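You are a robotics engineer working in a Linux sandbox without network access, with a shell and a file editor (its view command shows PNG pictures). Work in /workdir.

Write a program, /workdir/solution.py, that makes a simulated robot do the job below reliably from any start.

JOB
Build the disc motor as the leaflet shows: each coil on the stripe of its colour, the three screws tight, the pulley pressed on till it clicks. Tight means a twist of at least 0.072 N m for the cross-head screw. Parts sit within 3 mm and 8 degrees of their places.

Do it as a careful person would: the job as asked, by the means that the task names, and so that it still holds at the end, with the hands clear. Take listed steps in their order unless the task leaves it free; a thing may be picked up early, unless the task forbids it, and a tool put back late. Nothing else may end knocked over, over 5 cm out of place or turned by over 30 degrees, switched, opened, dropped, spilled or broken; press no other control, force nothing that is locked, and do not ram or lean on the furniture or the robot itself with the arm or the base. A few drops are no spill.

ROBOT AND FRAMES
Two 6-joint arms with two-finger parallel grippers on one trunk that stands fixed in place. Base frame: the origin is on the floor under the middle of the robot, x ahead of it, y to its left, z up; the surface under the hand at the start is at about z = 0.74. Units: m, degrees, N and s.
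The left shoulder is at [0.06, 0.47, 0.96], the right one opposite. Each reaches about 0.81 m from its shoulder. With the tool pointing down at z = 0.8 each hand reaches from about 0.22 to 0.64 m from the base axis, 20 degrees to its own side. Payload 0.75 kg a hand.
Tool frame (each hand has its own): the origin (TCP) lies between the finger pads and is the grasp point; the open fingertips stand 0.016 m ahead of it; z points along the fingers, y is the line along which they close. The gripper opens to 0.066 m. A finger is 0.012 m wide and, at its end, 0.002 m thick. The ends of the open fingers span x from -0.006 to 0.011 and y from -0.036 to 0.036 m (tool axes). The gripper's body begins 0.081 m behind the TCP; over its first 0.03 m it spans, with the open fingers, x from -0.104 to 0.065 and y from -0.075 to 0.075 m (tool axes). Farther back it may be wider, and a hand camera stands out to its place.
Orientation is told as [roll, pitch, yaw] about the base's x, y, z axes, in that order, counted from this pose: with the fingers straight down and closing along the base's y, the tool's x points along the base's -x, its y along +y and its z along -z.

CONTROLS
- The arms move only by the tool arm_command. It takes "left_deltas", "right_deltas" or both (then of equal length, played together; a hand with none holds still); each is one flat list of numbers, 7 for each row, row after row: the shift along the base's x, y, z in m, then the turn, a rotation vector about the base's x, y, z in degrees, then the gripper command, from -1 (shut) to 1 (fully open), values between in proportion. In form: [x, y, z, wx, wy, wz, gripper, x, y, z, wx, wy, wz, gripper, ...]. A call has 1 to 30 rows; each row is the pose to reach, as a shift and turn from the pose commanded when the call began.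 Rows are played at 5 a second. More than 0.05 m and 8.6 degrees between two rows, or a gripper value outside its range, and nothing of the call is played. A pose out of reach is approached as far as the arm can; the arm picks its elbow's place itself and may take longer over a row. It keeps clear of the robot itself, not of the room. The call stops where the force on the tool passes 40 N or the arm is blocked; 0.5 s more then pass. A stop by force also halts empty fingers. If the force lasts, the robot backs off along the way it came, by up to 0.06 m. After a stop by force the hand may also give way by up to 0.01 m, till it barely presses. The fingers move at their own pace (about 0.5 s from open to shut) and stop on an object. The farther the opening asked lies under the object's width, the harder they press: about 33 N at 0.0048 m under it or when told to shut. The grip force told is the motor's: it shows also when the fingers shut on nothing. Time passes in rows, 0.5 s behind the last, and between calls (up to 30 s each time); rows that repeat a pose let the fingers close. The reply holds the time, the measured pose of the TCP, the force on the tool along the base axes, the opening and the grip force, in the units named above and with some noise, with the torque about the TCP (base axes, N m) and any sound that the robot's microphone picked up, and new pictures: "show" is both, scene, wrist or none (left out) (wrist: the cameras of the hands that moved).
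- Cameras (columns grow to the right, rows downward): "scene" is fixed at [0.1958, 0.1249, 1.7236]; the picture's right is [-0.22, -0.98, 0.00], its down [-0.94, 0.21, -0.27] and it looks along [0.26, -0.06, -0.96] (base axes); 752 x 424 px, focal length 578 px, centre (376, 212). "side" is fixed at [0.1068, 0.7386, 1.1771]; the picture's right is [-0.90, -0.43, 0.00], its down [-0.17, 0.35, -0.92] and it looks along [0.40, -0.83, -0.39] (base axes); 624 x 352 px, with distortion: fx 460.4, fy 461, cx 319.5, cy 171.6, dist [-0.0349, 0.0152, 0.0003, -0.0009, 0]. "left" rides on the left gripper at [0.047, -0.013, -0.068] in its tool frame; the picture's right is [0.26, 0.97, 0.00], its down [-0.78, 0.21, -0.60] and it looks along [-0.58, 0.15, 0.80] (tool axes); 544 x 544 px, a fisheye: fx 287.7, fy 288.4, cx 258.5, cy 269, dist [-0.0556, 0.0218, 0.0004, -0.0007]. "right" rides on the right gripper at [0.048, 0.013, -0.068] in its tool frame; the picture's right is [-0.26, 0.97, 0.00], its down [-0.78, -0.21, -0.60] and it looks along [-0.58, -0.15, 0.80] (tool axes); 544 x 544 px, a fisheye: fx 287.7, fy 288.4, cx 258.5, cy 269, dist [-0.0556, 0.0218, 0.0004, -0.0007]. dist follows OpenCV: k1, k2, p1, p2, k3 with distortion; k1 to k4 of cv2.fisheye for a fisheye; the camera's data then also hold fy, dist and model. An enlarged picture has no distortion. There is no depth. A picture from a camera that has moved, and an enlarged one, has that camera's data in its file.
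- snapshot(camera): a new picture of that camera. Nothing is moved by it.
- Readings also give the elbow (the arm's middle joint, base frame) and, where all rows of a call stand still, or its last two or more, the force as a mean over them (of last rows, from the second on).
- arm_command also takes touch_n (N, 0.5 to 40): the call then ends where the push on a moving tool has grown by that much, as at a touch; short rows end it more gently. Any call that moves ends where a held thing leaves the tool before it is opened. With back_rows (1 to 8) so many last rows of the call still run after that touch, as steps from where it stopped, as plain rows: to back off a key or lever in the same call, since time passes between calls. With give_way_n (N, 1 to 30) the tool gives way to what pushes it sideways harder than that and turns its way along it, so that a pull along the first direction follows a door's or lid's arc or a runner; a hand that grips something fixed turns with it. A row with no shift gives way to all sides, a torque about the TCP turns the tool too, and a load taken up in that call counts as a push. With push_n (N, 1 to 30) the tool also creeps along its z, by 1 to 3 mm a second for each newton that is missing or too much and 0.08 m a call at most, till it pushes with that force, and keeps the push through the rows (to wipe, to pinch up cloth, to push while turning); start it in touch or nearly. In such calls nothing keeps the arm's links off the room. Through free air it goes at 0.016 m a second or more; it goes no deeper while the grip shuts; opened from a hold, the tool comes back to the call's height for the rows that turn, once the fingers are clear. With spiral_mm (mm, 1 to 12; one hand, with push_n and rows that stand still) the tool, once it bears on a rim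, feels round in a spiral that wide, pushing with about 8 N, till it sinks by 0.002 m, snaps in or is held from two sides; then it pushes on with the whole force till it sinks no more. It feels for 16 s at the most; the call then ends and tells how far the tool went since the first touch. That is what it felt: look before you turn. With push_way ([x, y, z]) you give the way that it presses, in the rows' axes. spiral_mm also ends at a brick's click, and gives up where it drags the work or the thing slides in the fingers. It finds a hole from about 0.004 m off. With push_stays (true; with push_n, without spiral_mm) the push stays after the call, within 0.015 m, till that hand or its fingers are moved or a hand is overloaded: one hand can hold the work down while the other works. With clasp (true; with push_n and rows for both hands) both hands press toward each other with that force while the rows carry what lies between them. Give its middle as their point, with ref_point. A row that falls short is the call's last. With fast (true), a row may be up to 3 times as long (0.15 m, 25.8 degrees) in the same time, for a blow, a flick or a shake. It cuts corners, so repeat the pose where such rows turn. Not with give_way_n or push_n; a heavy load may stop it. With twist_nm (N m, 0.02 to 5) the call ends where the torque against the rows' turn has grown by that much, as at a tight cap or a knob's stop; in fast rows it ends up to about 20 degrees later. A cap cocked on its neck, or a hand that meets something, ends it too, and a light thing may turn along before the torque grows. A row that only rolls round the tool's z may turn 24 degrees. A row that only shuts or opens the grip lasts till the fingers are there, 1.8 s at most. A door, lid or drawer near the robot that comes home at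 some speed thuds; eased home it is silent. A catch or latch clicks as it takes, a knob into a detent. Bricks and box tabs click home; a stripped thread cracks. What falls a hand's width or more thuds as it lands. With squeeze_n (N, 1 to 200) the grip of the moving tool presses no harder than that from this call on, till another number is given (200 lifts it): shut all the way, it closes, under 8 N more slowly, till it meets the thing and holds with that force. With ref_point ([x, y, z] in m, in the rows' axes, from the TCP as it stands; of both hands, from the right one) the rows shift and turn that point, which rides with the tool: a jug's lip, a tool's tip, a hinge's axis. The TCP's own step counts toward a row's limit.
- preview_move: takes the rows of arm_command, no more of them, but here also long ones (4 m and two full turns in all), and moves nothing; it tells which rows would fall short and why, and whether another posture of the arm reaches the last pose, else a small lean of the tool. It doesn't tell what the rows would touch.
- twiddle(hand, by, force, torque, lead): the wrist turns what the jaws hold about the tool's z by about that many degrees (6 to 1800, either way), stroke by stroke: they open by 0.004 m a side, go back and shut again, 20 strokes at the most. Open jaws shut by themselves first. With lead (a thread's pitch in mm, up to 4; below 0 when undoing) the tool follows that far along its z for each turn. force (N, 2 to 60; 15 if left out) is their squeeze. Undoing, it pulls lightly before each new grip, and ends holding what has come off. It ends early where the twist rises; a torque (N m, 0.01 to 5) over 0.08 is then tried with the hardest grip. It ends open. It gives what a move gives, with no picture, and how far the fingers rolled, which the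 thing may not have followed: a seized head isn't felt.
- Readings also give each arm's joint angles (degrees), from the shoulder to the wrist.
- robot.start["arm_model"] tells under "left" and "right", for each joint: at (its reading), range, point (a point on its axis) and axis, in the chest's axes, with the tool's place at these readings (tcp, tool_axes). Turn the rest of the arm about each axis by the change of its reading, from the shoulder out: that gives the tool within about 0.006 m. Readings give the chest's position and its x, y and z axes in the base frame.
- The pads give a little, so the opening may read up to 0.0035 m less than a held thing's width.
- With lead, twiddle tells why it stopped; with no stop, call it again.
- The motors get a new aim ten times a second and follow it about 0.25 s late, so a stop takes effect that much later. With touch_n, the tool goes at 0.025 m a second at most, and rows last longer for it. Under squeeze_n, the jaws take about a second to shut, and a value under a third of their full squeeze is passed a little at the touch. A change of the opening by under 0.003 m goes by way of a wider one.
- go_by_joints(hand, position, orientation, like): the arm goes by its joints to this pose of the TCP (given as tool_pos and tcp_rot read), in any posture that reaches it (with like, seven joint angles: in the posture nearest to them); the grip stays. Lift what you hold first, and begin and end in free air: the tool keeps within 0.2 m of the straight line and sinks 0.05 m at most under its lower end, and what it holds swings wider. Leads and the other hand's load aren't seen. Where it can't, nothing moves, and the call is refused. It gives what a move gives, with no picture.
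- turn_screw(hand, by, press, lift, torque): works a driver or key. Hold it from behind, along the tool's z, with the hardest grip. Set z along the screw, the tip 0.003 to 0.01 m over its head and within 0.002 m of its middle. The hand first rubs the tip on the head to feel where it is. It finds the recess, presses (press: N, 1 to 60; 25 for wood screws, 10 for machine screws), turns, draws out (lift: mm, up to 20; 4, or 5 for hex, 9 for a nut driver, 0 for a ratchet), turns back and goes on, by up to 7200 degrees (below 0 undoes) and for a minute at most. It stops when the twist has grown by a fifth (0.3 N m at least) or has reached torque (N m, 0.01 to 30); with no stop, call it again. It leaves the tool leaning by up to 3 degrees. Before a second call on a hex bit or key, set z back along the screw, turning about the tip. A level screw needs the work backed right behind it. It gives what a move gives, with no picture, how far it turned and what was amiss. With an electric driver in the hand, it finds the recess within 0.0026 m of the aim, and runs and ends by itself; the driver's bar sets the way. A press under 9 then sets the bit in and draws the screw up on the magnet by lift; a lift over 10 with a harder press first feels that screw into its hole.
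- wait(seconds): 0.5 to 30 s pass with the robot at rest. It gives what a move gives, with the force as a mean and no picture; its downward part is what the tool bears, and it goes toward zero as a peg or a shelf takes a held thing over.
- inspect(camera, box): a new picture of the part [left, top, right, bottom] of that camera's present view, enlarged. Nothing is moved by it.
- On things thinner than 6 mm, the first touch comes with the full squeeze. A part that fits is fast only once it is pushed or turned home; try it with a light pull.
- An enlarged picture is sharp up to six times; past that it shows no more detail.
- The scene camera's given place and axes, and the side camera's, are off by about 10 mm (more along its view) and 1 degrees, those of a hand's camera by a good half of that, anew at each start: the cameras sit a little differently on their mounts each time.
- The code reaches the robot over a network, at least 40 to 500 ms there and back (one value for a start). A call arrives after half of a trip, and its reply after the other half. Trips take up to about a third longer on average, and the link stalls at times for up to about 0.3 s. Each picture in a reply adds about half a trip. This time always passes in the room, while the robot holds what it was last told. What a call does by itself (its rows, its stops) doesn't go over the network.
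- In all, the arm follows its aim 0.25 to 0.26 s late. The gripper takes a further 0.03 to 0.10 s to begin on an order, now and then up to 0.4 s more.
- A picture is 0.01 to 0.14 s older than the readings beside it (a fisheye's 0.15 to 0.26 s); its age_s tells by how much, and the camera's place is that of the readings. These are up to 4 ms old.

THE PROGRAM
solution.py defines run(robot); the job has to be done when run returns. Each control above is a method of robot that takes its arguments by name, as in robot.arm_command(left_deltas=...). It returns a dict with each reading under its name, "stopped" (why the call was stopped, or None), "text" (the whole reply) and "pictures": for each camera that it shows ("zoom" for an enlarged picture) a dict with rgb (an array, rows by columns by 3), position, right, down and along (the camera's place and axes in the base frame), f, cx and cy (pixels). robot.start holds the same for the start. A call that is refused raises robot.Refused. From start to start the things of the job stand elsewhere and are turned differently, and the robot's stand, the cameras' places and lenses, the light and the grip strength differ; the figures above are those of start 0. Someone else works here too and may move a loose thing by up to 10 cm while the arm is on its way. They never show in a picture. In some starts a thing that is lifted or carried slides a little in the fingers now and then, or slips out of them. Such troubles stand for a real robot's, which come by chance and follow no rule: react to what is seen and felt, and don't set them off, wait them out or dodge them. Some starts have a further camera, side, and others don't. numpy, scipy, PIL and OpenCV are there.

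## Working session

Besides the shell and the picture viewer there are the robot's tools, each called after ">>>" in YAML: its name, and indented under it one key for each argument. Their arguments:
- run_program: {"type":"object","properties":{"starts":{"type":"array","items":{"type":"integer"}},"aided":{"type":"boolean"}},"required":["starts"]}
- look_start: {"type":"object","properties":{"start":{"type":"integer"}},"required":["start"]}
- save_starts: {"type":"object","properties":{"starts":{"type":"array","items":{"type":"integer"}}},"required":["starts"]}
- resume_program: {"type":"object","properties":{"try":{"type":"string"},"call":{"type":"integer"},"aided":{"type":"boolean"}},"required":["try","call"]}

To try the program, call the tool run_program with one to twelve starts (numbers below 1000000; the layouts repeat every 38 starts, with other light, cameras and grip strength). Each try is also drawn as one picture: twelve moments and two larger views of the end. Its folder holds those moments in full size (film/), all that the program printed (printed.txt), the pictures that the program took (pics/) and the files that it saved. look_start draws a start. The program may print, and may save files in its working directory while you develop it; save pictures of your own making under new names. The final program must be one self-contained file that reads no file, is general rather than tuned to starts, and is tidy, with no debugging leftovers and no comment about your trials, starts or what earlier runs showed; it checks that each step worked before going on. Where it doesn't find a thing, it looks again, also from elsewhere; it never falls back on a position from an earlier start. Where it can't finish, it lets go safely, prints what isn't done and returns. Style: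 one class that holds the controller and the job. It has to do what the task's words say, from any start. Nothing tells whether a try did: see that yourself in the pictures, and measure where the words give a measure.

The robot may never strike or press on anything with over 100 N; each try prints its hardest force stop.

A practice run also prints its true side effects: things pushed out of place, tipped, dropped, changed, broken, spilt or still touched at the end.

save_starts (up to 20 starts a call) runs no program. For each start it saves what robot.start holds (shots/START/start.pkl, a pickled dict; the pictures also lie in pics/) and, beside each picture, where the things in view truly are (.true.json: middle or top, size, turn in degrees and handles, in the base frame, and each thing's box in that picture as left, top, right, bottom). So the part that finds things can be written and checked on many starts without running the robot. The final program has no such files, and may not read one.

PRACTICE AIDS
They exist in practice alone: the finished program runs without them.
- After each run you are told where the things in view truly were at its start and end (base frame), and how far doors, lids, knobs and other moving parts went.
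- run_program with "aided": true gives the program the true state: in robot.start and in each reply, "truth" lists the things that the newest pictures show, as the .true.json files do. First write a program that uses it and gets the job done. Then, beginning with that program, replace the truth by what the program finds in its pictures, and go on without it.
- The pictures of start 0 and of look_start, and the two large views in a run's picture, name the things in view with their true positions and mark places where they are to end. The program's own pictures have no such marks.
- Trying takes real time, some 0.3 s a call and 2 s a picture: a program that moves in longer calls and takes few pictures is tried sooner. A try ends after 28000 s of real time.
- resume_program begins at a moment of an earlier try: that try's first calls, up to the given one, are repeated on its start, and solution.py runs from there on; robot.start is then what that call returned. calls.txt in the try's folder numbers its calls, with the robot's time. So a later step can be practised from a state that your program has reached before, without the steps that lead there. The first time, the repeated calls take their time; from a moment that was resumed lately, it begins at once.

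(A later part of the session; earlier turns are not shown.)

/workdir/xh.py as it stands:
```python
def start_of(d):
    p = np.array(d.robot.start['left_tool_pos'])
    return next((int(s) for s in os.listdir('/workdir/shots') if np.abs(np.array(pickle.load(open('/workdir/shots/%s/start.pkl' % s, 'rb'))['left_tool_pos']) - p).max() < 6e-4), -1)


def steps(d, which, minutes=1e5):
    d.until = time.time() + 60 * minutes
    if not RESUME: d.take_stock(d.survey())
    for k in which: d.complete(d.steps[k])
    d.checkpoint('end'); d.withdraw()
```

```bash
cd /workdir && ls && cat x12.py && cat mk.sh && wc -l src/*
```

```text
bp.pkl
bp2.pkl
cal006.pkl
dev.py
ed.py
fz.pkl
lay.py
lib.py
mk.sh
mont.py
old
pics
runs
sh.py
shots
solution.py
src
start0
v
x1.py
x10.py
x11.py
x12.py
x2.py
x3.py
x4.py
x5.py
x6.py
x7.py
x8.py
x9.py
xh.py


def yaw_of(d, slot):
    p = apply(d.base, slot.seat[:3, 3]) / 1000
    T = [t for t in d.reply.get('truth', []) if 'head screw' in t['name'] and t['centre'][2] > 0.79]
    D = [t for t in d.reply.get('truth', []) if 'driver' in t['name']]
    return [(t['yaw'], t['centre']) for t in T + D]


def rolls(d, arm, slot, step, count, opening, every=0, **k):
    start, r0 = arm.aim, arm.read
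    for i in range(1, count + 1):
        aim = start @ spun(step * i)
        reply = d.send(arm, [aim] * 4, [opening] * 4, **k)
        got = heading((inv(r0) @ arm.read)[:3, 0])
        seen = ''
        if every and i % every == 0:
            d.look(arm, apply(d.base @ slot.seat, UP * 8), 24); seen = yaw_of(d, slot)
        d.note('roll', step * i, 'lag', wrap(step * i - got), 'T', float(np.dot(reply[arm.hand + '_wrist_torque'], arm.read[:3, 2])), np.array(reply[arm.hand + '_wrist_force']), 'gap', arm.gap, reply[arm.hand + '_finger_force'], 'z', tool_of(arm)[2, 3], seen)
        if 'crack' in reply['text'] or reply['stopped']: return True


def experiment(d):
    s = start_of(d); d.note('start', s)
    d.take_stock(d.survey())
    d.complete(d.steps[4])
    upright = s in (1, 22, 2)
    slot = d.steps[5][2 if upright else 0]
    for _ in range(8):
        if slot.thing is None:
            try: d.advance([slot])
            except RuntimeError: pass
    d.checkpoint('in'); d.run_down(slot); d.checkpoint('down')
    thing = d.things[0]
    if upright:
        fan = d.fan(slot); arm = fan.arm
        d.travel(arm, fan.tool(0, apply(d.base, slot.seat[:3, 3] + UP * 24)), 19)
        base, found = d.sight_screw(arm, slot, d.sight_work(arm), 1.5); d.note('yaw', cross_angle(found.view, found.at), yaw_of(d, slot))
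        goal = fan.tool(0, apply(base @ slot.seat, UP * 5.9)); d.glide(arm, goal); d.settle(arm, fan.point, apply(goal, fan.point), 0.7, (-0.5, 0.5), 4)
        rolls(d, arm, slot, 4, 6, 19); d.grip(arm, 12, 0, 0, squeeze_n=200)
        rolls(d, arm, slot, 4, 8, 0, 4)
        if s != 2: rolls(d, arm, slot, -4, 12, 0, 3)
        d.grip(arm, 19, 19); d.glide(arm, shifted(tool_of(arm), UP * 20))
        base, found = d.sight_screw(arm, slot, base, 1.5); slot.cross = cross_angle(found.view, found.at); d.note('yaw', slot.cross, yaw_of(d, slot))
        arm = d.arms[0]; grip = DRIVER.grips[0]
        for _ in range(4):
            tool = min([thing.at @ spun(w) @ holding(grip, 0) for w in (0, 180)], key=lambda t: d.effort(arm, t))
            if d.take(Record(arm=arm, thing=thing, grip=grip, hold=inv(tool) @ thing.at, take=Record(tool=tool, opening=46))): break
    else:
        for _ in range(4):
            plan = d.plan(thing, d.bitings([slot]), 80); arm = plan.arm
            d.note('PLAN', arm.hand, plan.cost, plan.grip.width, np.degrees(joints_for(arm, plan.take.tool)).round(), np.degrees(joints_for(arm, plan.end.tool)).round(), angle(plan.hold[:3, 2], -UP))
            if d.take(plan): break
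    d.sight_hold(arm); d.checkpoint('held')
    bite = d.bite(arm, arm.hold, slot)
    d.travel(arm, shifted(bite.tool, UP * 15))
    base = d.sight_work(arm)
    point = apply(arm.hold, UP * DRIVER.foot)
    if s == 2:
        for torque in (0.072, 0.072, 0.15, 0.3, 0.6, 1.2):
            d.sight_hold(arm); base, seat = d.sight_cross(arm, slot, base); d.note('yaw', yaw_of(d, slot))
            point = apply(arm.hold, UP * DRIVER.foot)
            d.glide(arm, shifted(seat, UP * 8) @ inv(arm.hold)); d.settle(arm, point, apply(seat, UP * (DRIVER.foot + 3)), 0.7, (3, 7))
            r = d.call('turn_screw', hand=arm.hand, by=120, press=10, lift=4, torque=torque)
            d.note('TURN', torque, r['stopped'], [l for l in r['text'].split('\n') if not l.startswith(('left', 'chest', 'right_j', 'right_e'))])
            d.take_over(arm); d.travel(arm, shifted(bite.tool, UP * 15))
            if 'crack' in r['text']: break
    else:
        for rep in range(2):
            d.sight_hold(arm); base, seat = d.sight_cross(arm, slot, base); d.note('yaw', yaw_of(d, slot))
            point = apply(arm.hold, UP * DRIVER.foot)
            depth = d.enter(arm, seat, 3)
            d.dip(arm, point, apply(seat, UP * (DRIVER.foot - 4))); d.note('pressed', apply(tool_of(arm), point) - apply(seat, UP * DRIVER.foot), np.array(d.reply[arm.hand + '_wrist_force']))
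            d.look(arm, apply(base @ slot.seat, UP * 8), 14)
            if upright:
                d.send(arm, [shifted(arm.aim, -UP * 6)] * 2, [0] * 2)
                if s == 22 and rep == 0: d.grip(arm, 0, 0, 0, squeeze_n=10)
                if s == 22 and rep == 1: d.grip(arm, 0, 0, 0, squeeze_n=200)
                if rolls(d, arm, slot, 3, 36, 0, 2): break
            else:
                for k in range(1, 8):
                    q = [joints_for(arm, shifted(seat, -UP * 5) @ spun(-t) @ inv(arm.hold)) for t in (8 * k - 4, 8 * k)]
                    if freedom(q[1]) < -1: break
                    reply = d.play(arm, q, free=False)
                    d.look(arm, apply(base @ slot.seat, UP * 8), 14)
                    d.note('cone', 8 * k, heading((inv(seat) @ tool_of(arm) @ arm.hold)[:3, 0]), apply(tool_of(arm), point) - apply(seat, UP * DRIVER.foot), np.array(reply[arm.hand + '_wrist_force']), np.array(reply[arm.hand + '_wrist_torque']), arm.gap, yaw_of(d, slot))
            d.step(arm, np.zeros(3), free=False)
            d.glide(arm, shifted(tool_of(arm), UP * 15))
            d.sight_hold(arm); base, seat = d.sight_cross(arm, slot, base); d.note('yaw', yaw_of(d, slot))
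            bite = d.bite(arm, arm.hold, slot)
            if bite.cost == math.inf: break
            d.travel(arm, shifted(bite.tool, UP * 15))
    d.glide(arm, shifted(tool_of(arm), UP * 15)); d.grip(arm, 0, 0, squeeze_n=200)
    d.stow(arm)
    d.withdraw()
#!/bin/bash
# mk.sh experiment.py [resume state]  |  mk.sh final
cd /workdir
if [ "$1" = final ]; then cat src/[a-z]_*.py > solution.py; else
{ cat src/[a-y]_*.py; if [ -n "$2" ]; then echo "RESUME='/workdir/runs/$2'"; else echo "RESUME=None"; fi; cat dev.py xh.py $1; } > solution.py; fi
python3 -c "import ast;ast.parse(open('solution.py').read())"
   103 src/a_geom.py
   294 src/b_view.py
   127 src/c_arm.py
   135 src/d_kit.py
    65 src/e_room.py
   116 src/e_set.py
   232 src/f_find.py
   191 src/m_motion.py
   161 src/n_look.py
   118 src/o_plan.py
    79 src/p_take.py
   174 src/q_put.py
   140 src/r_finish.py
    57 src/s_job.py
     2 src/z_run.py
  1994 total
```

```bash
cd /workdir && cat src/r_finish.py src/s_job.py src/z_run.py
```

```text
    # ------------------------------------------------------------------------------------------------ fastening

    def fan(self, slot):
        """The best arm and range of tool poses for turning a screw by its head. An upright tool only rolls; one that has to
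        lean swings round the screw's axis, with the low corner of its fingertips at the head."""
        top, obstacles, fans = apply(self.base, slot.seat[:3, 3] + UP * 5.9), self.obstacles([slot.thing]), []
        for arm, tilt in product(self.arms, (0, 4, 14, 20, 26, 32, 38, 44)):
            way, ways = heading(top - arm.shoulder), np.arange(-150, 151, 10)
            lowest = np.array([8.5 if tilt > 4 else 0, 0, TIP[2]])
            point = lowest + tool_axes(0, tilt).T @ (X * np.interp(tilt, (4, 14, 20), (0, 2.5, 1.3)) + UP * 1.5)

            def tool(turned, at, way=way, tilt=tilt, point=point):
                rot = tool_axes(way + turned, tilt) if tilt > 4 else tool_axes(way, tilt, -turned)
                return pose(rot, at + UP * (1.5 if tilt else 1.8) - rot @ point)

            def cost(turned):
                low = tool(turned, top + UP * 2)
                q = joints_for(arm, low)
                usable = freedom(q) > 2 and strain(q) < 9 and clearance(self.base, obstacles, low, 20)[1] > 4
                return strain(np.r_[q[:5], 0]) if usable else math.inf
            costs = np.array([cost(turned) for turned in ways])
            fans += [Record(arm=arm, rolls=tilt <= 4, tool=tool, point=point, start=ways[j], sweep=ways[j] - ways[i], tilt=tilt,
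                            cost=300 / (ways[j] - ways[i] - 20) + costs[i:j + 1].max() + tilt / 20 + 2 * (tilt > 4))
                     for i in range(len(ways)) for j in range(i + 4, len(ways))]
        best = min(fans, key=lambda fan: fan.cost)
        if best.cost == math.inf:
            raise RuntimeError("%s is out of reach" % slot.name)
        self.note('fan', best.arm.hand, best.tilt, best.start, best.sweep, best.cost)
        return best

    def stroke(self, fan, at, start, end, opening, **options):
        """Turns the hand about a screw's axis, from one of the fan's angles to another."""
        arm = fan.arm
        path = [joints_for(arm, fan.tool(turned, at)) for turned in np.linspace(start, end, 2 + int(abs(end - start) / 23.4))]
        if fan.rolls:
            path = [np.r_[joints(arm, arm.read)[:5], q[5]] for q in path[1:]]
        else:
            path = self.eased(arm, [joints_for(arm, fan.tool(turned, at)) for turned in np.linspace(start, end, 25)], 38)
        return self.play(arm, path, opening, free=False, **options)

    def run_down(self, slot):
        """Turns a screw with the fingers, stroke by stroke, till they slip on it and its cross stays put."""
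        fan = self.fan(slot)
        arm, thing, gap = fan.arm, slot.thing, 19
        self.take_turn(arm)
        self.travel(arm, fan.tool(fan.start, apply(self.base, slot.seat[:3, 3] + UP * 24)), gap)
        base, height, cross, gripped, stays = self.sight_work(arm), 7.0, 0.0, False, 0
        for count in range(16 + 3200 // int(fan.sweep)):
            base, found = self.sight_screw(arm, slot, base, height + 1)
            if found.score < 0.3:
                raise RuntimeError("%s can't be made out" % slot.name)
            height, before, cross = misfit(SCREW, found.at, base @ slot.seat)[0], cross, cross_angle(found.view, found.at)
            thing.at = shifted(self.base @ slot.seat, UP * max(height, 0))
            stays = stays + 1 if gripped and height < 1.5 and abs(wrap(cross - before, 90)) < 9 else 0
            self.note('screw', count, height, cross, wrap(cross - before, 90), stays)
            if stays == 2:
                slot.cross = cross
                break
            at = apply(base @ slot.seat, UP * (5.9 + max(height - 2.5, 0)))
            goal = fan.tool(fan.start, at)
            if np.linalg.norm(offset(goal, tool_of(arm)) * (1, 1, 1, 150, 150, 150)) > 6:
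                self.glide(arm, goal)
            self.settle(arm, fan.point, apply(goal, fan.point), 1.3, (-1.0, 2.0 if height > 2.5 else 0.8), 2)
            self.note(' at head', apply(tool_of(arm), fan.point) - apply(goal, fan.point))
            sweep = min(fan.sweep, 300) if height > 1.5 else 50 if stays or fan.sweep < 130 else min(fan.sweep, 140)
            reply = self.stroke(fan, at, fan.start, fan.start - sweep, 0, squeeze_n=200)
            gripped = arm.gap > 6.5 and not reply["stopped"] and abs(wrap(sweep, 90)) > 25
            self.note(' stroke', sweep, arm.gap, reply[arm.hand + '_finger_force'], float(np.dot(reply[arm.hand + '_wrist_torque'], tool_of(arm)[:3, 2])), apply(tool_of(arm), fan.point) - apply(goal, fan.point))
            self.stroke(fan, at + UP * 0.7, fan.start - sweep, fan.start, gap)
        self.glide(arm, shifted(tool_of(arm), UP * 25), 18)

    def bite(self, arm, hold, slot):
        """The best pose for the screwdriver, held so, in a screw's cross: one from which the arm can turn it on."""
        seats = [spun(slot.cross + way, apply(self.base, slot.seat[:3, 3] + UP * (7 - DRIVER.foot))) for way in range(0, 360, 90)]
        bites = [Record(slot=slot, seat=seat, tool=seat @ inv(hold),
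                        cost=max(self.effort(arm, shifted(seat, UP * up) @ spun(turned) @ inv(hold))
                                 for up, turned in ((15, 0), (0, -20), (0, -45)))) for seat in seats]
        return min(bites, key=lambda bite: bite.cost)

    def bitings(self, slots):
        """Gives what it costs an arm to tighten these screws with the screwdriver, held so that the camera sees its tip."""
        def endings(arm, hold):
            bites = sorted((self.bite(arm, hold, slot) for slot in slots), key=lambda bite: bite.cost)
            if hold[0, 2] > -0.3 or bites[0].cost == math.inf:
                return []
            return [Record(tool=bites[0].tool, cost=np.mean([min(bite.cost, 60) for bite in bites]))]
        return endings

    def sight_cross(self, arm, slot, base):
        """Where the base is, and the screwdriver's pose in a screw's cross, as the hand that holds it there sees them."""
        base, found = self.sight_screw(arm, slot, base, 1.5)
        if found.score < 0.3:
            raise RuntimeError("%s can't be made out" % slot.name)
        slot.cross, spin = cross_angle(found.view, found.at), heading((tool_of(arm) @ arm.hold)[:3, 0])
        self.note(' cross', slot.cross, spin)
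        return base, spun(spin + wrap(slot.cross - spin, 90), found.at[:3, 3] + UP * (7 - DRIVER.foot))

    def stow(self, arm):
        """Puts the screwdriver back into its holder, turned as it was."""
        thing = arm.held
        base = self.insert(arm, Record(slot=HOLDER, seat=self.base @ HOLDER.seat))
        if base is None:
            raise RuntimeError("the screwdriver won't go into its holder")
        thing.at = self.base @ HOLDER.seat
        self.release(arm)

    def press(self, slot):
        """Presses the pulley home with the fingertips, harder and harder till it clicks."""
        thing, gap = slot.thing, 20
        obstacles, options = self.obstacles([thing]), []
        for arm, tilt, spin in product(self.arms, range(0, 45, 5), (0, 30, -30, 90, -90)):
            rot = tool_axes(heading(thing.at[:3, 3] - arm.shoulder), tilt, spin * (tilt == 0))
            point = TIP + X * 5.5 * (tilt > 0)
            tool = pose(rot, apply(thing.at, UP * PULLEY.top) - rot @ point)
            options.append(Record(arm=arm, tool=tool, point=point, cost=self.effort(arm, tool)))
        best = cheapest(options, lambda option: self.crowding(option.tool, gap, obstacles), 20)
        if best.cost == math.inf:
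            raise RuntimeError("the pulley is out of reach")
        arm = best.arm
        self.take_turn(arm)
        self.travel(arm, best.tool @ pose(None, -UP * 30), 40)
        base, found = self.sight_slot(arm, slot, self.sight_work(arm), slot.entry)
        top = apply(found.at, UP * PULLEY.top)
        tool = pose(best.tool[:3, :3], top - best.tool[:3, :3] @ best.point)
        self.glide(arm, shifted(tool, UP * 4), opening=gap)
        self.settle(arm, best.point, top, 1.0, (1, 6), 3)
        start, clicked = arm.aim, False
        for depth in range(10, 70, 6):
            reply = self.send(arm, [shifted(start, -UP * (depth - k)) for k in (3, 0)], [gap] * 2)
            clicked = "click" in reply["text"]
            self.note(' press', depth, apply(tool_of(arm), best.point) - top, np.array(reply[arm.hand + '_wrist_force']), clicked)
            if clicked or reply["stopped"]:
                break
        self.step(arm, np.zeros(3), free=False)
        self.glide(arm, tool @ pose(None, -UP * 30), 18)
        self.grip(arm, 40)
        base, found = self.sight_slot(arm, slot, base, slot.entry)
        thing.at = self.base @ inv(base) @ found.at
        slot.fast = misfit(PULLEY, found.at, base @ slot.seat)[0] < (2.5 if clicked else 0.8)

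    # ------------------------------------------------------------------------------------------------ the job

    def open_points(self, slots):
        return [slot for slot in slots if slot.thing is None or slot.kind in (SCREW, PULLEY) and not slot.fast]

    def advance(self, slots):
        """Does the next thing that a step of the leaflet needs."""
        for arm in self.arms:
            if arm.held:
                self.put_aside(arm)
        empty = [slot for slot in slots if slot.thing is None]
        if not empty:
            slot = self.open_points(slots)[0]
            return self.run_down(slot) if slot.kind is SCREW else self.press(slot)
        things = [thing for thing in self.things if not thing.fitted and any(slot.kind is thing.kind for slot in empty)]
        plans = [self.best_plan(thing, [slot for slot in empty if slot.kind is thing.kind]) for thing in things if thing.at is not None]
        plan = min(plans + [Record(cost=math.inf)], key=lambda plan: plan.cost)
        missing = [thing for thing in things if thing.at is None]
        if missing and (plan.cost == math.inf or missing[0].last is not None):
            return self.search(missing[0])
        if plan.cost == math.inf:
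            self.lose(things[0], things[0].at)
            raise RuntimeError("no grip is found for the %s" % things[0].kind.name)
        self.note('PLAN', plan.thing.kind.name, plan.arm.hand, plan.cost, (inv(self.base) @ plan.thing.at)[:3, 3].round(), 'tilt', int(angle(plan.thing.at[:3, 2], UP)), 'w', plan.grip.width, np.degrees(joints_for(plan.arm, plan.take.tool)).round(), np.degrees(joints_for(plan.arm, plan.end.tool)).round(), plan.end.slot.name if plan.end.slot else (inv(self.base) @ plan.end.seat)[:3, 3].round())
        if self.take(plan):
            self.deliver(plan)

    def complete(self, slots):
        """Works at a step of the leaflet till it is done, taking setbacks as they come."""
        for _ in range(10 + 6 * len(slots)):
            if not self.open_points(slots):
                return
            try:
                self.advance(slots)
            except (RuntimeError, self.robot.Refused) as setback:
                print("Setback:", setback)
        if self.open_points(slots):
            raise RuntimeError("too many setbacks")

    def withdraw(self):
        for arm in self.arms:
            if arm.held:
                self.put_aside(arm)
            self.park(arm)

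    def build(self):
        try:
            self.take_stock(self.survey())
            for slots in self.steps:
                self.complete(slots)
        except (RuntimeError, self.robot.Refused) as failure:
            print("Giving up:", failure)
        self.withdraw()
        left = [slot.name + (" (in, but not fast)" if slot.thing else "") for slots in self.steps for slot in self.open_points(slots)]
        print("Not done: " + ", ".join(left) if left else "The motor is built.")


def run(robot):
    MotorBuilder(robot).build()
```

```bash
cd /workdir && rm -f STOP && ./mk.sh x12.py && cat dev.py xh.py
```

```text
import pickle, time, traceback, sys, copy, os
np.set_printoptions(precision=2, suppress=True, linewidth=200)
DEG = np.array([1, 1, 1, 57.296, 57.296, 57.296])
ALLKINDS = {k.name: k for k in KIT}


class Pick(pickle.Pickler):
    def persistent_id(self, o):
        if isinstance(o, Record) and 'grips' in vars(o) and ALLKINDS.get(o.name) is o: return ('kind', o.name)
        if isinstance(o, np.ndarray) and o.ndim == 3 and o.shape[2] == 3 and o.dtype == np.float32 and o.shape[0] > 100:
            return ('rgb', cv2.imencode('.jpg', o.round().astype('u1'), [1, 95])[1].tobytes())


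class Unpick(pickle.Unpickler):
    def persistent_load(self, p):
        return ALLKINDS[p[1]] if p[0] == 'kind' else cv2.imdecode(np.frombuffer(p[1], 'u1'), 1).astype(np.float32)


class Dev(MotorBuilder):
    def __init__(self, robot):
        self.n, self.notes, self.shots, self.calls, self.t = 0, open('notes.txt', 'w'), [], [], 0
        self.pic0 = {k: v for k, v in robot.start.get('pictures', {}).items()}
        if RESUME:
            self.robot = robot
            vars(self).update(Unpick(open(RESUME, 'rb')).load())
            robot.start['pictures'] = pickle.load(open(RESUME.rsplit('/', 1)[0] + '/pic0.pkl', 'rb'))
            self.pic0 = robot.start['pictures']; self.shots = []; self.calls = []
            self.relink()
        else:
            MotorBuilder.__init__(self, robot)
        pickle.dump(self.pic0, open('pic0.pkl', 'wb'))

    def relink(self):
        for old, new in zip(sum(self.steps, []), sum(leaflet_steps(self.stripes), [])):
            vars(old).update({k: v for k, v in vars(new).items() if k not in ('thing', 'fast', 'cross')})
        fresh = MotorBuilder.__new__(MotorBuilder)
        for k, v in EXTRA.items(): vars(self).setdefault(k, v)

    def note(self, *a):
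        print('%d t%.0f' % (self.n, self.t), *[round(float(x), 2) if isinstance(x, (float, np.floating)) else x for x in a], file=self.notes, flush=True)

    def call(self, name, **k):
        try:
            r = MotorBuilder.call(self, name, **k)
        except self.robot.Refused as e:
            self.note('REFUSED', name, e); raise
        self.n += 1; self.t = r.get('time_s', self.t); self.reply = {a: b for a, b in r.items() if a != 'pictures'}
        self.calls.append((self.n, name, k, self.reply, [a.aim for a in self.arms]))
        odd = [l for l in r['text'].split('\n') if any(w in l for w in ('sound', 'hear', 'click', 'thud', 'crack'))]
        if r.get('stopped') or odd:
            self.note('STOP/SOUND', name, r.get('stopped'), odd)
        return r

    def look(self, arm, *a, **k):
        v = MotorBuilder.look(self, arm, *a, **k)
        v.n = self.n; v.held = arm.held and arm.held.kind.name; v.hold = arm.hold; v.why = sys._getframe(1).f_code.co_name
        self.shots.append({**{k: x for k, x in vars(v).items() if k not in ('rgb', 'arm')}, 'hand': arm.hand}); return v

    def advance(self, slots):
        self.checkpoint()
        try:
            return MotorBuilder.advance(self, slots)
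        except Exception as e:
            self.note('SETBACK', repr(e), traceback.format_exc() if not isinstance(e, RuntimeError) else ''); raise
        finally:
            if os.path.exists('/workdir/STOP') or time.time() > self.until: raise KeyError('stopped by hand')

    def checkpoint(self, tag=''):
        state = {k: v for k, v in vars(self).items() if k not in ('robot', 'notes', 'shots', 'calls', 'pic0', 'until')}
        Pick(open('state_%d.pkl' % self.n, 'wb')).dump(state); self.note('CHECKPOINT', tag)

    def dump(self):
        Pick(open('log.pkl', 'wb')).dump(dict(shots=self.shots, calls=self.calls, base=self.base, arms=self.arms, things=self.things, stripes=self.stripes, steps=self.steps))


EXTRA = {}


def run(robot):
    d = Dev(robot); t0, c0 = time.time(), time.process_time(); d.until = t0 + 1e9
    try:
        experiment(d)
    except Exception:
        traceback.print_exc()
    d.dump(); print('real %.0f cpu %.0f robot %.0f calls %d' % (time.time() - t0, time.process_time() - c0, d.t, d.n))


def start_of(d):
    p = np.array(d.robot.start['left_tool_pos'])
    return next((int(s) for s in os.listdir('/workdir/shots') if np.abs(np.array(pickle.load(open('/workdir/shots/%s/start.pkl' % s, 'rb'))['left_tool_pos']) - p).max() < 6e-4), -1)


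def steps(d, which, minutes=1e5):
    d.until = time.time() + 60 * minutes
    if not RESUME: d.take_stock(d.survey())
    for k in which: d.complete(d.steps[k])
    d.checkpoint('end'); d.withdraw()
```

>>> run_program:
  starts: [1,22,2,0,5,9]
  aided: true

```text
start 1: the program ran to its end; ended at 197 s after 95 calls; force stops 0; side effects: none; picture: runs/031_start1/film.png
truly, at the start (base frame, m): red coil middle [0.598, -0.107, 0.755], turned -47.0 degrees; yellow coil middle [0.529, 0.207, 0.749], turned -85.0 degrees; blue coil middle [0.6, 0.012, 0.755], turned 17.0 degrees; red coil middle [0.513, 0.103, 0.758], turned -94.0 degrees; yellow coil middle [0.614, 0.093, 0.753], turned 93.0 degrees; blue coil middle [0.358, 0.001, 0.758], turned -94.0 degrees; ball bearing middle [0.415, -0.055, 0.761], turned -90.0 degrees; ball bearing middle [0.355, -0.055, 0.761], turned -90.0 degrees; black magnet rotor middle [0.421, 0.1, 0.791], turned -180.0 degrees; brass spacer sleeve middle [0.428, -0.303, 0.755], turned 77.0 degrees; three-armed end plate middle [0.521, -0.36, 0.768], turned -90.0 degrees; cross-head screw middle [0.316, -0.308, 0.759], turned 175.0 degrees; cross-head screw middle [0.397, -0.02, 0.759], turned -72.0 degrees; orange pulley middle [0.292, -0.031, 0.748], turned -89.0 degrees; stubby screwdriver middle [0.365, -0.409, 0.797], turned -84.0 degrees; motor base middle [0.471, -0.17, 0.78], turned -90.0 degrees
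truly, at the end (base frame, m): red coil middle [0.598, -0.107, 0.755], turned -47.0 degrees; yellow coil middle [0.529, 0.207, 0.749], turned -85.0 degrees; blue coil middle [0.6, 0.012, 0.755], turned 17.0 degrees; red coil middle [0.513, 0.103, 0.758], turned -94.0 degrees; yellow coil middle [0.614, 0.093, 0.753], turned 93.0 degrees; blue coil middle [0.358, 0.001, 0.758], turned -95.0 degrees; ball bearing middle [0.415, -0.055, 0.761], turned -90.0 degrees; ball bearing middle [0.355, -0.055, 0.761], turned -90.0 degrees; black magnet rotor middle [0.421, 0.1, 0.791], turned -180.0 degrees; brass spacer sleeve middle [0.428, -0.303, 0.755], turned 77.0 degrees; three-armed end plate middle [0.496, -0.171, 0.814], turned -91.0 degrees; cross-head screw middle [0.575, -0.214, 0.759], turned 25.0 degrees; cross-head screw middle [0.447, -0.226, 0.813], turned -114.0 degrees; cross-head screw middle [0.397, -0.02, 0.759], turned -72.0 degrees; orange pulley middle [0.292, -0.031, 0.748], turned -89.0 degrees; motor base middle [0.47, -0.171, 0.78], turned -91.0 degrees
Traceback (most recent call last):
  File "solution.py", line 2075, in run
    experiment(d)
    ~~~~~~~~~~^^^
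  File "solution.py", line 2125, in experiment
    d.checkpoint('in'); d.run_down(slot); d.checkpoint('down')
                        ~~~~~~~~~~^^^^^^
  File "solution.py", line 1846, in run_down
    raise RuntimeError("%s can't be made out" % slot.name)
RuntimeError: the screw at 240 degrees can't be made out
real 448 cpu 35 robot 196 calls 95

start 22: the program ran to its end; ended at 351 s after 143 calls; force stops 0; side effects: none; picture: runs/031_start22/film.png
truly, at the start (base frame, m): red coil middle [0.292, 0.079, 0.749], turned -150.0 degrees; yellow coil middle [0.553, 0.098, 0.749], turned -164.0 degrees; blue coil middle [0.599, -0.195, 0.756], turned 167.0 degrees; red coil middle [0.323, -0.234, 0.758], turned -42.0 degrees; yellow coil middle [0.604, 0.069, 0.749], turned 3.0 degrees; blue coil middle [0.409, 0.09, 0.749], turned -30.0 degrees; ball bearing middle [0.415, -0.105, 0.761], turned -90.0 degrees; ball bearing middle [0.355, -0.105, 0.761], turned -90.0 degrees; black magnet rotor middle [0.39, -0.005, 0.798], turned -90.0 degrees; brass spacer sleeve middle [0.44, -0.436, 0.755], turned -53.0 degrees; three-armed end plate middle [0.521, -0.41, 0.768], turned -90.0 degrees; cross-head screw middle [0.428, -0.484, 0.759], turned 53.0 degrees; cross-head screw middle [0.481, -0.127, 0.759], turned 75.0 degrees; cross-head screw middle [0.299, -0.324, 0.743], turned 92.0 degrees; orange pulley middle [0.331, -0.392, 0.757], turned -90.0 degrees; stubby screwdriver middle [0.365, -0.459, 0.797], turned -84.0 degrees
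truly, at the end (base frame, m): red coil middle [0.292, 0.079, 0.749], turned -150.0 degrees; yellow coil middle [0.553, 0.098, 0.749], turned -164.0 degrees; blue coil middle [0.599, -0.195, 0.756], turned 169.0 degrees; red coil middle [0.323, -0.234, 0.758], turned -43.0 degrees; yellow coil middle [0.604, 0.069, 0.749], turned 3.0 degrees; blue coil middle [0.409, 0.09, 0.749], turned -30.0 degrees; ball bearing middle [0.415, -0.105, 0.761], turned -90.0 degrees; ball bearing middle [0.355, -0.105, 0.761], turned -90.0 degrees; black magnet rotor middle [0.39, -0.005, 0.798], turned -90.0 degrees; brass spacer sleeve middle [0.44, -0.436, 0.755], turned -53.0 degrees; three-armed end plate middle [0.497, -0.22, 0.814], turned -90.0 degrees; cross-head screw middle [0.428, -0.484, 0.759], turned 53.0 degrees; cross-head screw middle [0.449, -0.276, 0.809], turned -175.0 degrees; orange pulley middle [0.331, -0.392, 0.757], turned -90.0 degrees; motor base middle [0.471, -0.22, 0.78], turned -90.0 degrees; motor kit board middle [0.45, -0.22, 0.766], turned -90.0 degrees
Traceback (most recent call last):
  File "solution.py", line 2075, in run
    experiment(d)
    ~~~~~~~~~~^^^
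  File "solution.py", line 2125, in experiment
    d.checkpoint('in'); d.run_down(slot); d.checkpoint('down')
                        ~~~~~~~~~~^^^^^^
  File "solution.py", line 1844, in run_down
    base, found = self.sight_screw(arm, slot, base, height + 1)
                  ~~~~~~~~~~~~~~~~^^^^^^^^^^^^^^^^^^^^^^^^^^^^^
  File "solution.py", line 1728, in sight_screw
    found = best_fit(head_shape(), guesses, [view], firmness((0.3, 0.3, 1), 1), (1.5, 1, 0.6), 300)
  File "solution.py", line 397, in best_fit
    return tries[0]
           ~~~~~^^^
IndexError: list index out of range
real 867 cpu 49 robot 350 calls 143

start 2: the program ran to its end; ended at 287 s after 151 calls; force stops 0; side effects: none; picture: runs/031_start2/film.png
truly, at the start (base frame, m): red coil middle [0.319, -0.139, 0.758], turned 167.0 degrees; yellow coil middle [0.578, 0.149, 0.749], turned 134.0 degrees; blue coil middle [0.443, 0.209, 0.749], turned 100.0 degrees; red coil middle [0.498, 0.129, 0.749], turned 86.0 degrees; yellow coil middle [0.62, 0.067, 0.749], turned 90.0 degrees; blue coil middle [0.589, -0.091, 0.758], turned 136.0 degrees; ball bearing middle [0.415, -0.055, 0.761], turned -90.0 degrees; ball bearing middle [0.355, -0.055, 0.761], turned -90.0 degrees; black magnet rotor middle [0.342, 0.058, 0.791], turned -104.0 degrees; brass spacer sleeve middle [0.281, -0.324, 0.746], turned 57.0 degrees; three-armed end plate middle [0.521, -0.36, 0.768], turned -90.0 degrees; cross-head screw middle [0.494, -0.073, 0.759], turned -48.0 degrees; cross-head screw middle [0.319, -0.323, 0.759], turned -70.0 degrees; cross-head screw middle [0.348, -0.093, 0.759], turned -43.0 degrees; orange pulley middle [0.302, -0.255, 0.754], turned 36.0 degrees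; stubby screwdriver middle [0.365, -0.409, 0.797], turned -84.0 degrees
truly, at the end (base frame, m): red coil middle [0.319, -0.139, 0.758], turned 167.0 degrees; yellow coil middle [0.578, 0.149, 0.749], turned 134.0 degrees; blue coil middle [0.443, 0.209, 0.749], turned 100.0 degrees; red coil middle [0.498, 0.129, 0.749], turned 86.0 degrees; yellow coil middle [0.62, 0.067, 0.749], turned 90.0 degrees; blue coil middle [0.589, -0.091, 0.758], turned 136.0 degrees; ball bearing middle [0.415, -0.055, 0.761], turned -90.0 degrees; ball bearing middle [0.355, -0.055, 0.761], turned -90.0 degrees; black magnet rotor middle [0.342, 0.058, 0.791], turned -104.0 degrees; brass spacer sleeve middle [0.281, -0.324, 0.746], turned 57.0 degrees; three-armed end plate middle [0.496, -0.169, 0.814], turned -90.0 degrees; cross-head screw middle [0.494, -0.073, 0.759], turned -48.0 degrees; cross-head screw middle [0.319, -0.323, 0.759], turned -70.0 degrees; cross-head screw middle [0.449, -0.225, 0.809], turned -40.0 degrees; orange pulley middle [0.302, -0.255, 0.754], turned 36.0 degrees; motor base middle [0.471, -0.169, 0.78], turned -90.0 degrees
Traceback (most recent call last):
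  File "solution.py", line 2075, in run
    experiment(d)
    ~~~~~~~~~~^^^
  File "solution.py", line 2125, in experiment
    d.checkpoint('in'); d.run_down(slot); d.checkpoint('down')
                        ~~~~~~~~~~^^^^^^
  File "solution.py", line 1844, in run_down
    base, found = self.sight_screw(arm, slot, base, height + 1)
                  ~~~~~~~~~~~~~~~~^^^^^^^^^^^^^^^^^^^^^^^^^^^^^
  File "solution.py", line 1728, in sight_screw
    found = best_fit(head_shape(), guesses, [view], firmness((0.3, 0.3, 1), 1), (1.5, 1, 0.6), 300)
  File "solution.py", line 397, in best_fit
    return tries[0]
           ~~~~~^^^
IndexError: list index out of range
real 810 cpu 38 robot 287 calls 151

start 0: the program ran to its end; ended at 820 s after 505 calls; force stops 0; side effects: none; picture: runs/031_start0/film.png
truly, at the start (base frame, m): red coil middle [0.55, 0.313, 0.749], turned 163.0 degrees; yellow coil middle [0.492, 0.144, 0.758], turned -88.0 degrees; blue coil middle [0.392, -0.222, 0.758], turned -176.0 degrees; red coil middle [0.6, 0.035, 0.755], turned -7.0 degrees; yellow coil middle [0.599, -0.107, 0.755], turned 131.0 degrees; blue coil middle [0.311, 0.073, 0.758], turned 60.0 degrees; ball bearing middle [0.415, 0.045, 0.761], turned -90.0 degrees; ball bearing middle [0.355, 0.045, 0.761], turned -90.0 degrees; black magnet rotor middle [0.376, 0.202, 0.791], turned 127.0 degrees; brass spacer sleeve middle [0.506, 0.229, 0.749], turned -176.0 degrees; three-armed end plate middle [0.521, -0.26, 0.768], turned -90.0 degrees; cross-head screw middle [0.416, -0.325, 0.759], turned 27.0 degrees; cross-head screw middle [0.32, -0.211, 0.759], turned 21.0 degrees; cross-head screw middle [0.292, -0.244, 0.75], turned 2.0 degrees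; orange pulley middle [0.507, 0.046, 0.757], turned -35.0 degrees; motor kit board middle [0.45, -0.07, 0.766], turned -90.0 degrees
truly, at the end (base frame, m): red coil middle [0.55, 0.313, 0.749], turned 163.0 degrees; yellow coil middle [0.494, 0.145, 0.758], turned -87.0 degrees; blue coil middle [0.395, -0.221, 0.758], turned -176.0 degrees; red coil middle [0.605, 0.035, 0.754], turned 0.0 degrees; yellow coil middle [0.604, -0.106, 0.754], turned 132.0 degrees; blue coil middle [0.314, 0.073, 0.758], turned 60.0 degrees; ball bearing middle [0.418, 0.046, 0.761], turned -90.0 degrees; ball bearing middle [0.358, 0.046, 0.761], turned -90.0 degrees; black magnet rotor middle [0.378, 0.203, 0.791], turned 128.0 degrees; brass spacer sleeve middle [0.506, 0.229, 0.749], turned -176.0 degrees; three-armed end plate middle [0.5, -0.07, 0.814], turned -90.0 degrees; cross-head screw middle [0.42, -0.324, 0.759], turned 27.0 degrees; cross-head screw middle [0.547, -0.07, 0.809], turned 26.0 degrees; cross-head screw middle [0.292, -0.244, 0.75], turned 2.0 degrees; orange pulley middle [0.509, 0.047, 0.757], turned -35.0 degrees; stubby screwdriver middle [0.369, -0.3, 0.797], turned 94.0 degrees
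real 3467 cpu 62 robot 820 calls 505

start 5: the program ran to its end; ended at 669 s after 335 calls; force stops 0; side effects: none; picture: runs/031_start5/film.png
truly, at the start (base frame, m): red coil middle [0.558, 0.163, 0.758], turned -104.0 degrees; yellow coil middle [0.652, -0.135, 0.754], turned -104.0 degrees; blue coil middle [0.44, -0.236, 0.758], turned 81.0 degrees; red coil middle [0.648, 0.168, 0.755], turned 74.0 degrees; yellow coil middle [0.649, -0.078, 0.755], turned -57.0 degrees; blue coil middle [0.39, 0.084, 0.758], turned 138.0 degrees; ball bearing middle [0.465, -0.005, 0.761], turned -90.0 degrees; ball bearing middle [0.405, -0.005, 0.761], turned -90.0 degrees; black magnet rotor middle [0.437, 0.186, 0.782], turned -105.0 degrees; brass spacer sleeve middle [0.536, 0.046, 0.755], turned 97.0 degrees; three-armed end plate middle [0.571, -0.31, 0.768], turned -90.0 degrees; cross-head screw middle [0.462, -0.272, 0.759], turned 157.0 degrees; cross-head screw middle [0.341, -0.296, 0.75], turned -14.0 degrees; cross-head screw middle [0.468, -0.305, 0.759], turned -147.0 degrees; orange pulley middle [0.351, -0.072, 0.754], turned -175.0 degrees; stubby screwdriver middle [0.415, -0.359, 0.797], turned -84.0 degrees
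truly, at the end (base frame, m): red coil middle [0.562, 0.164, 0.758], turned -104.0 degrees; yellow coil middle [0.657, -0.135, 0.754], turned -91.0 degrees; blue coil middle [0.445, -0.235, 0.758], turned 81.0 degrees; red coil middle [0.651, 0.168, 0.755], turned 80.0 degrees; yellow coil middle [0.655, -0.077, 0.755], turned -54.0 degrees; blue coil middle [0.394, 0.085, 0.758], turned 138.0 degrees; ball bearing middle [0.47, -0.004, 0.761], turned -90.0 degrees; ball bearing middle [0.41, -0.004, 0.761], turned -90.0 degrees; black magnet rotor middle [0.437, 0.186, 0.782], turned -105.0 degrees; brass spacer sleeve middle [0.54, 0.047, 0.755], turned 97.0 degrees; three-armed end plate middle [0.552, -0.12, 0.814], turned -91.0 degrees; cross-head screw middle [0.341, -0.296, 0.75], turned -14.0 degrees; cross-head screw middle [0.474, -0.304, 0.759], turned -147.0 degrees; orange pulley middle [0.353, -0.072, 0.753], turned -174.0 degrees; stubby screwdriver middle [0.422, -0.351, 0.797], turned 94.0 degrees
real 2784 cpu 76 robot 669 calls 335

start 9: the program ran to its end; ended at 705 s after 341 calls; force stops 0; side effects: motor driver is still touched; picture: runs/031_start9/film.png
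truly, at the start (base frame, m): red coil middle [0.531, 0.204, 0.758], turned 58.0 degrees; yellow coil middle [0.559, 0.151, 0.758], turned -51.0 degrees; blue coil middle [0.652, 0.293, 0.749], turned 95.0 degrees; red coil middle [0.3, 0.146, 0.754], turned 99.0 degrees; yellow coil middle [0.563, 0.295, 0.758], turned 107.0 degrees; blue coil middle [0.301, 0.048, 0.755], turned 0.0 degrees; ball bearing middle [0.415, 0.145, 0.761], turned -90.0 degrees; ball bearing middle [0.355, 0.145, 0.761], turned -90.0 degrees; black magnet rotor middle [0.378, 0.267, 0.791], turned -46.0 degrees; brass spacer sleeve middle [0.325, -0.155, 0.755], turned 174.0 degrees; three-armed end plate middle [0.521, -0.16, 0.768], turned -90.0 degrees; cross-head screw middle [0.438, -0.211, 0.759], turned 103.0 degrees; cross-head screw middle [0.311, 0.001, 0.759], turned -62.0 degrees; cross-head screw middle [0.446, -0.25, 0.759], turned 52.0 degrees; orange pulley middle [0.425, -0.1, 0.757], turned -13.0 degrees; stubby screwdriver middle [0.365, -0.208, 0.797], turned -84.0 degrees
truly, at the end (base frame, m): red coil middle [0.533, 0.202, 0.758], turned 58.0 degrees; yellow coil middle [0.561, 0.149, 0.758], turned -51.0 degrees; blue coil middle [0.652, 0.293, 0.749], turned 95.0 degrees; red coil middle [0.297, 0.145, 0.753], turned 93.0 degrees; yellow coil middle [0.565, 0.293, 0.758], turned 107.0 degrees; blue coil middle [0.3, 0.048, 0.754], turned 0.0 degrees; ball bearing middle [0.417, 0.143, 0.761], turned -90.0 degrees; ball bearing middle [0.357, 0.144, 0.761], turned -90.0 degrees; black magnet rotor middle [0.38, 0.265, 0.791], turned -47.0 degrees; brass spacer sleeve middle [0.326, -0.156, 0.755], turned 174.0 degrees; three-armed end plate middle [0.471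, 0.042, 0.819], turned 29.0 degrees; cross-head screw middle [0.439, -0.213, 0.759], turned 103.0 degrees; cross-head screw middle [0.543, 0.027, 0.818], turned 175.0 degrees; cross-head screw middle [0.447, -0.252, 0.759], turned 52.0 degrees; orange pulley middle [0.426, -0.102, 0.757], turned -14.0 degrees; stubby screwdriver middle [0.542, 0.021, 0.873], turned -131.0 degrees
Traceback (most recent call last):
  File "solution.py", line 2075, in run
    experiment(d)
    ~~~~~~~~~~^^^
  File "solution.py", line 2181, in experiment
    d.sight_hold(arm); base, seat = d.sight_cross(arm, slot, base); d.note('yaw', yaw_of(d, slot))
                                    ~~~~~~~~~~~~~^^^^^^^^^^^^^^^^^
  File "solution.py", line 1888, in sight_cross
    raise RuntimeError("%s can't be made out" % slot.name)
RuntimeError: the screw at 0 degrees can't be made out
real 3006 cpu 56 robot 704 calls 341
```

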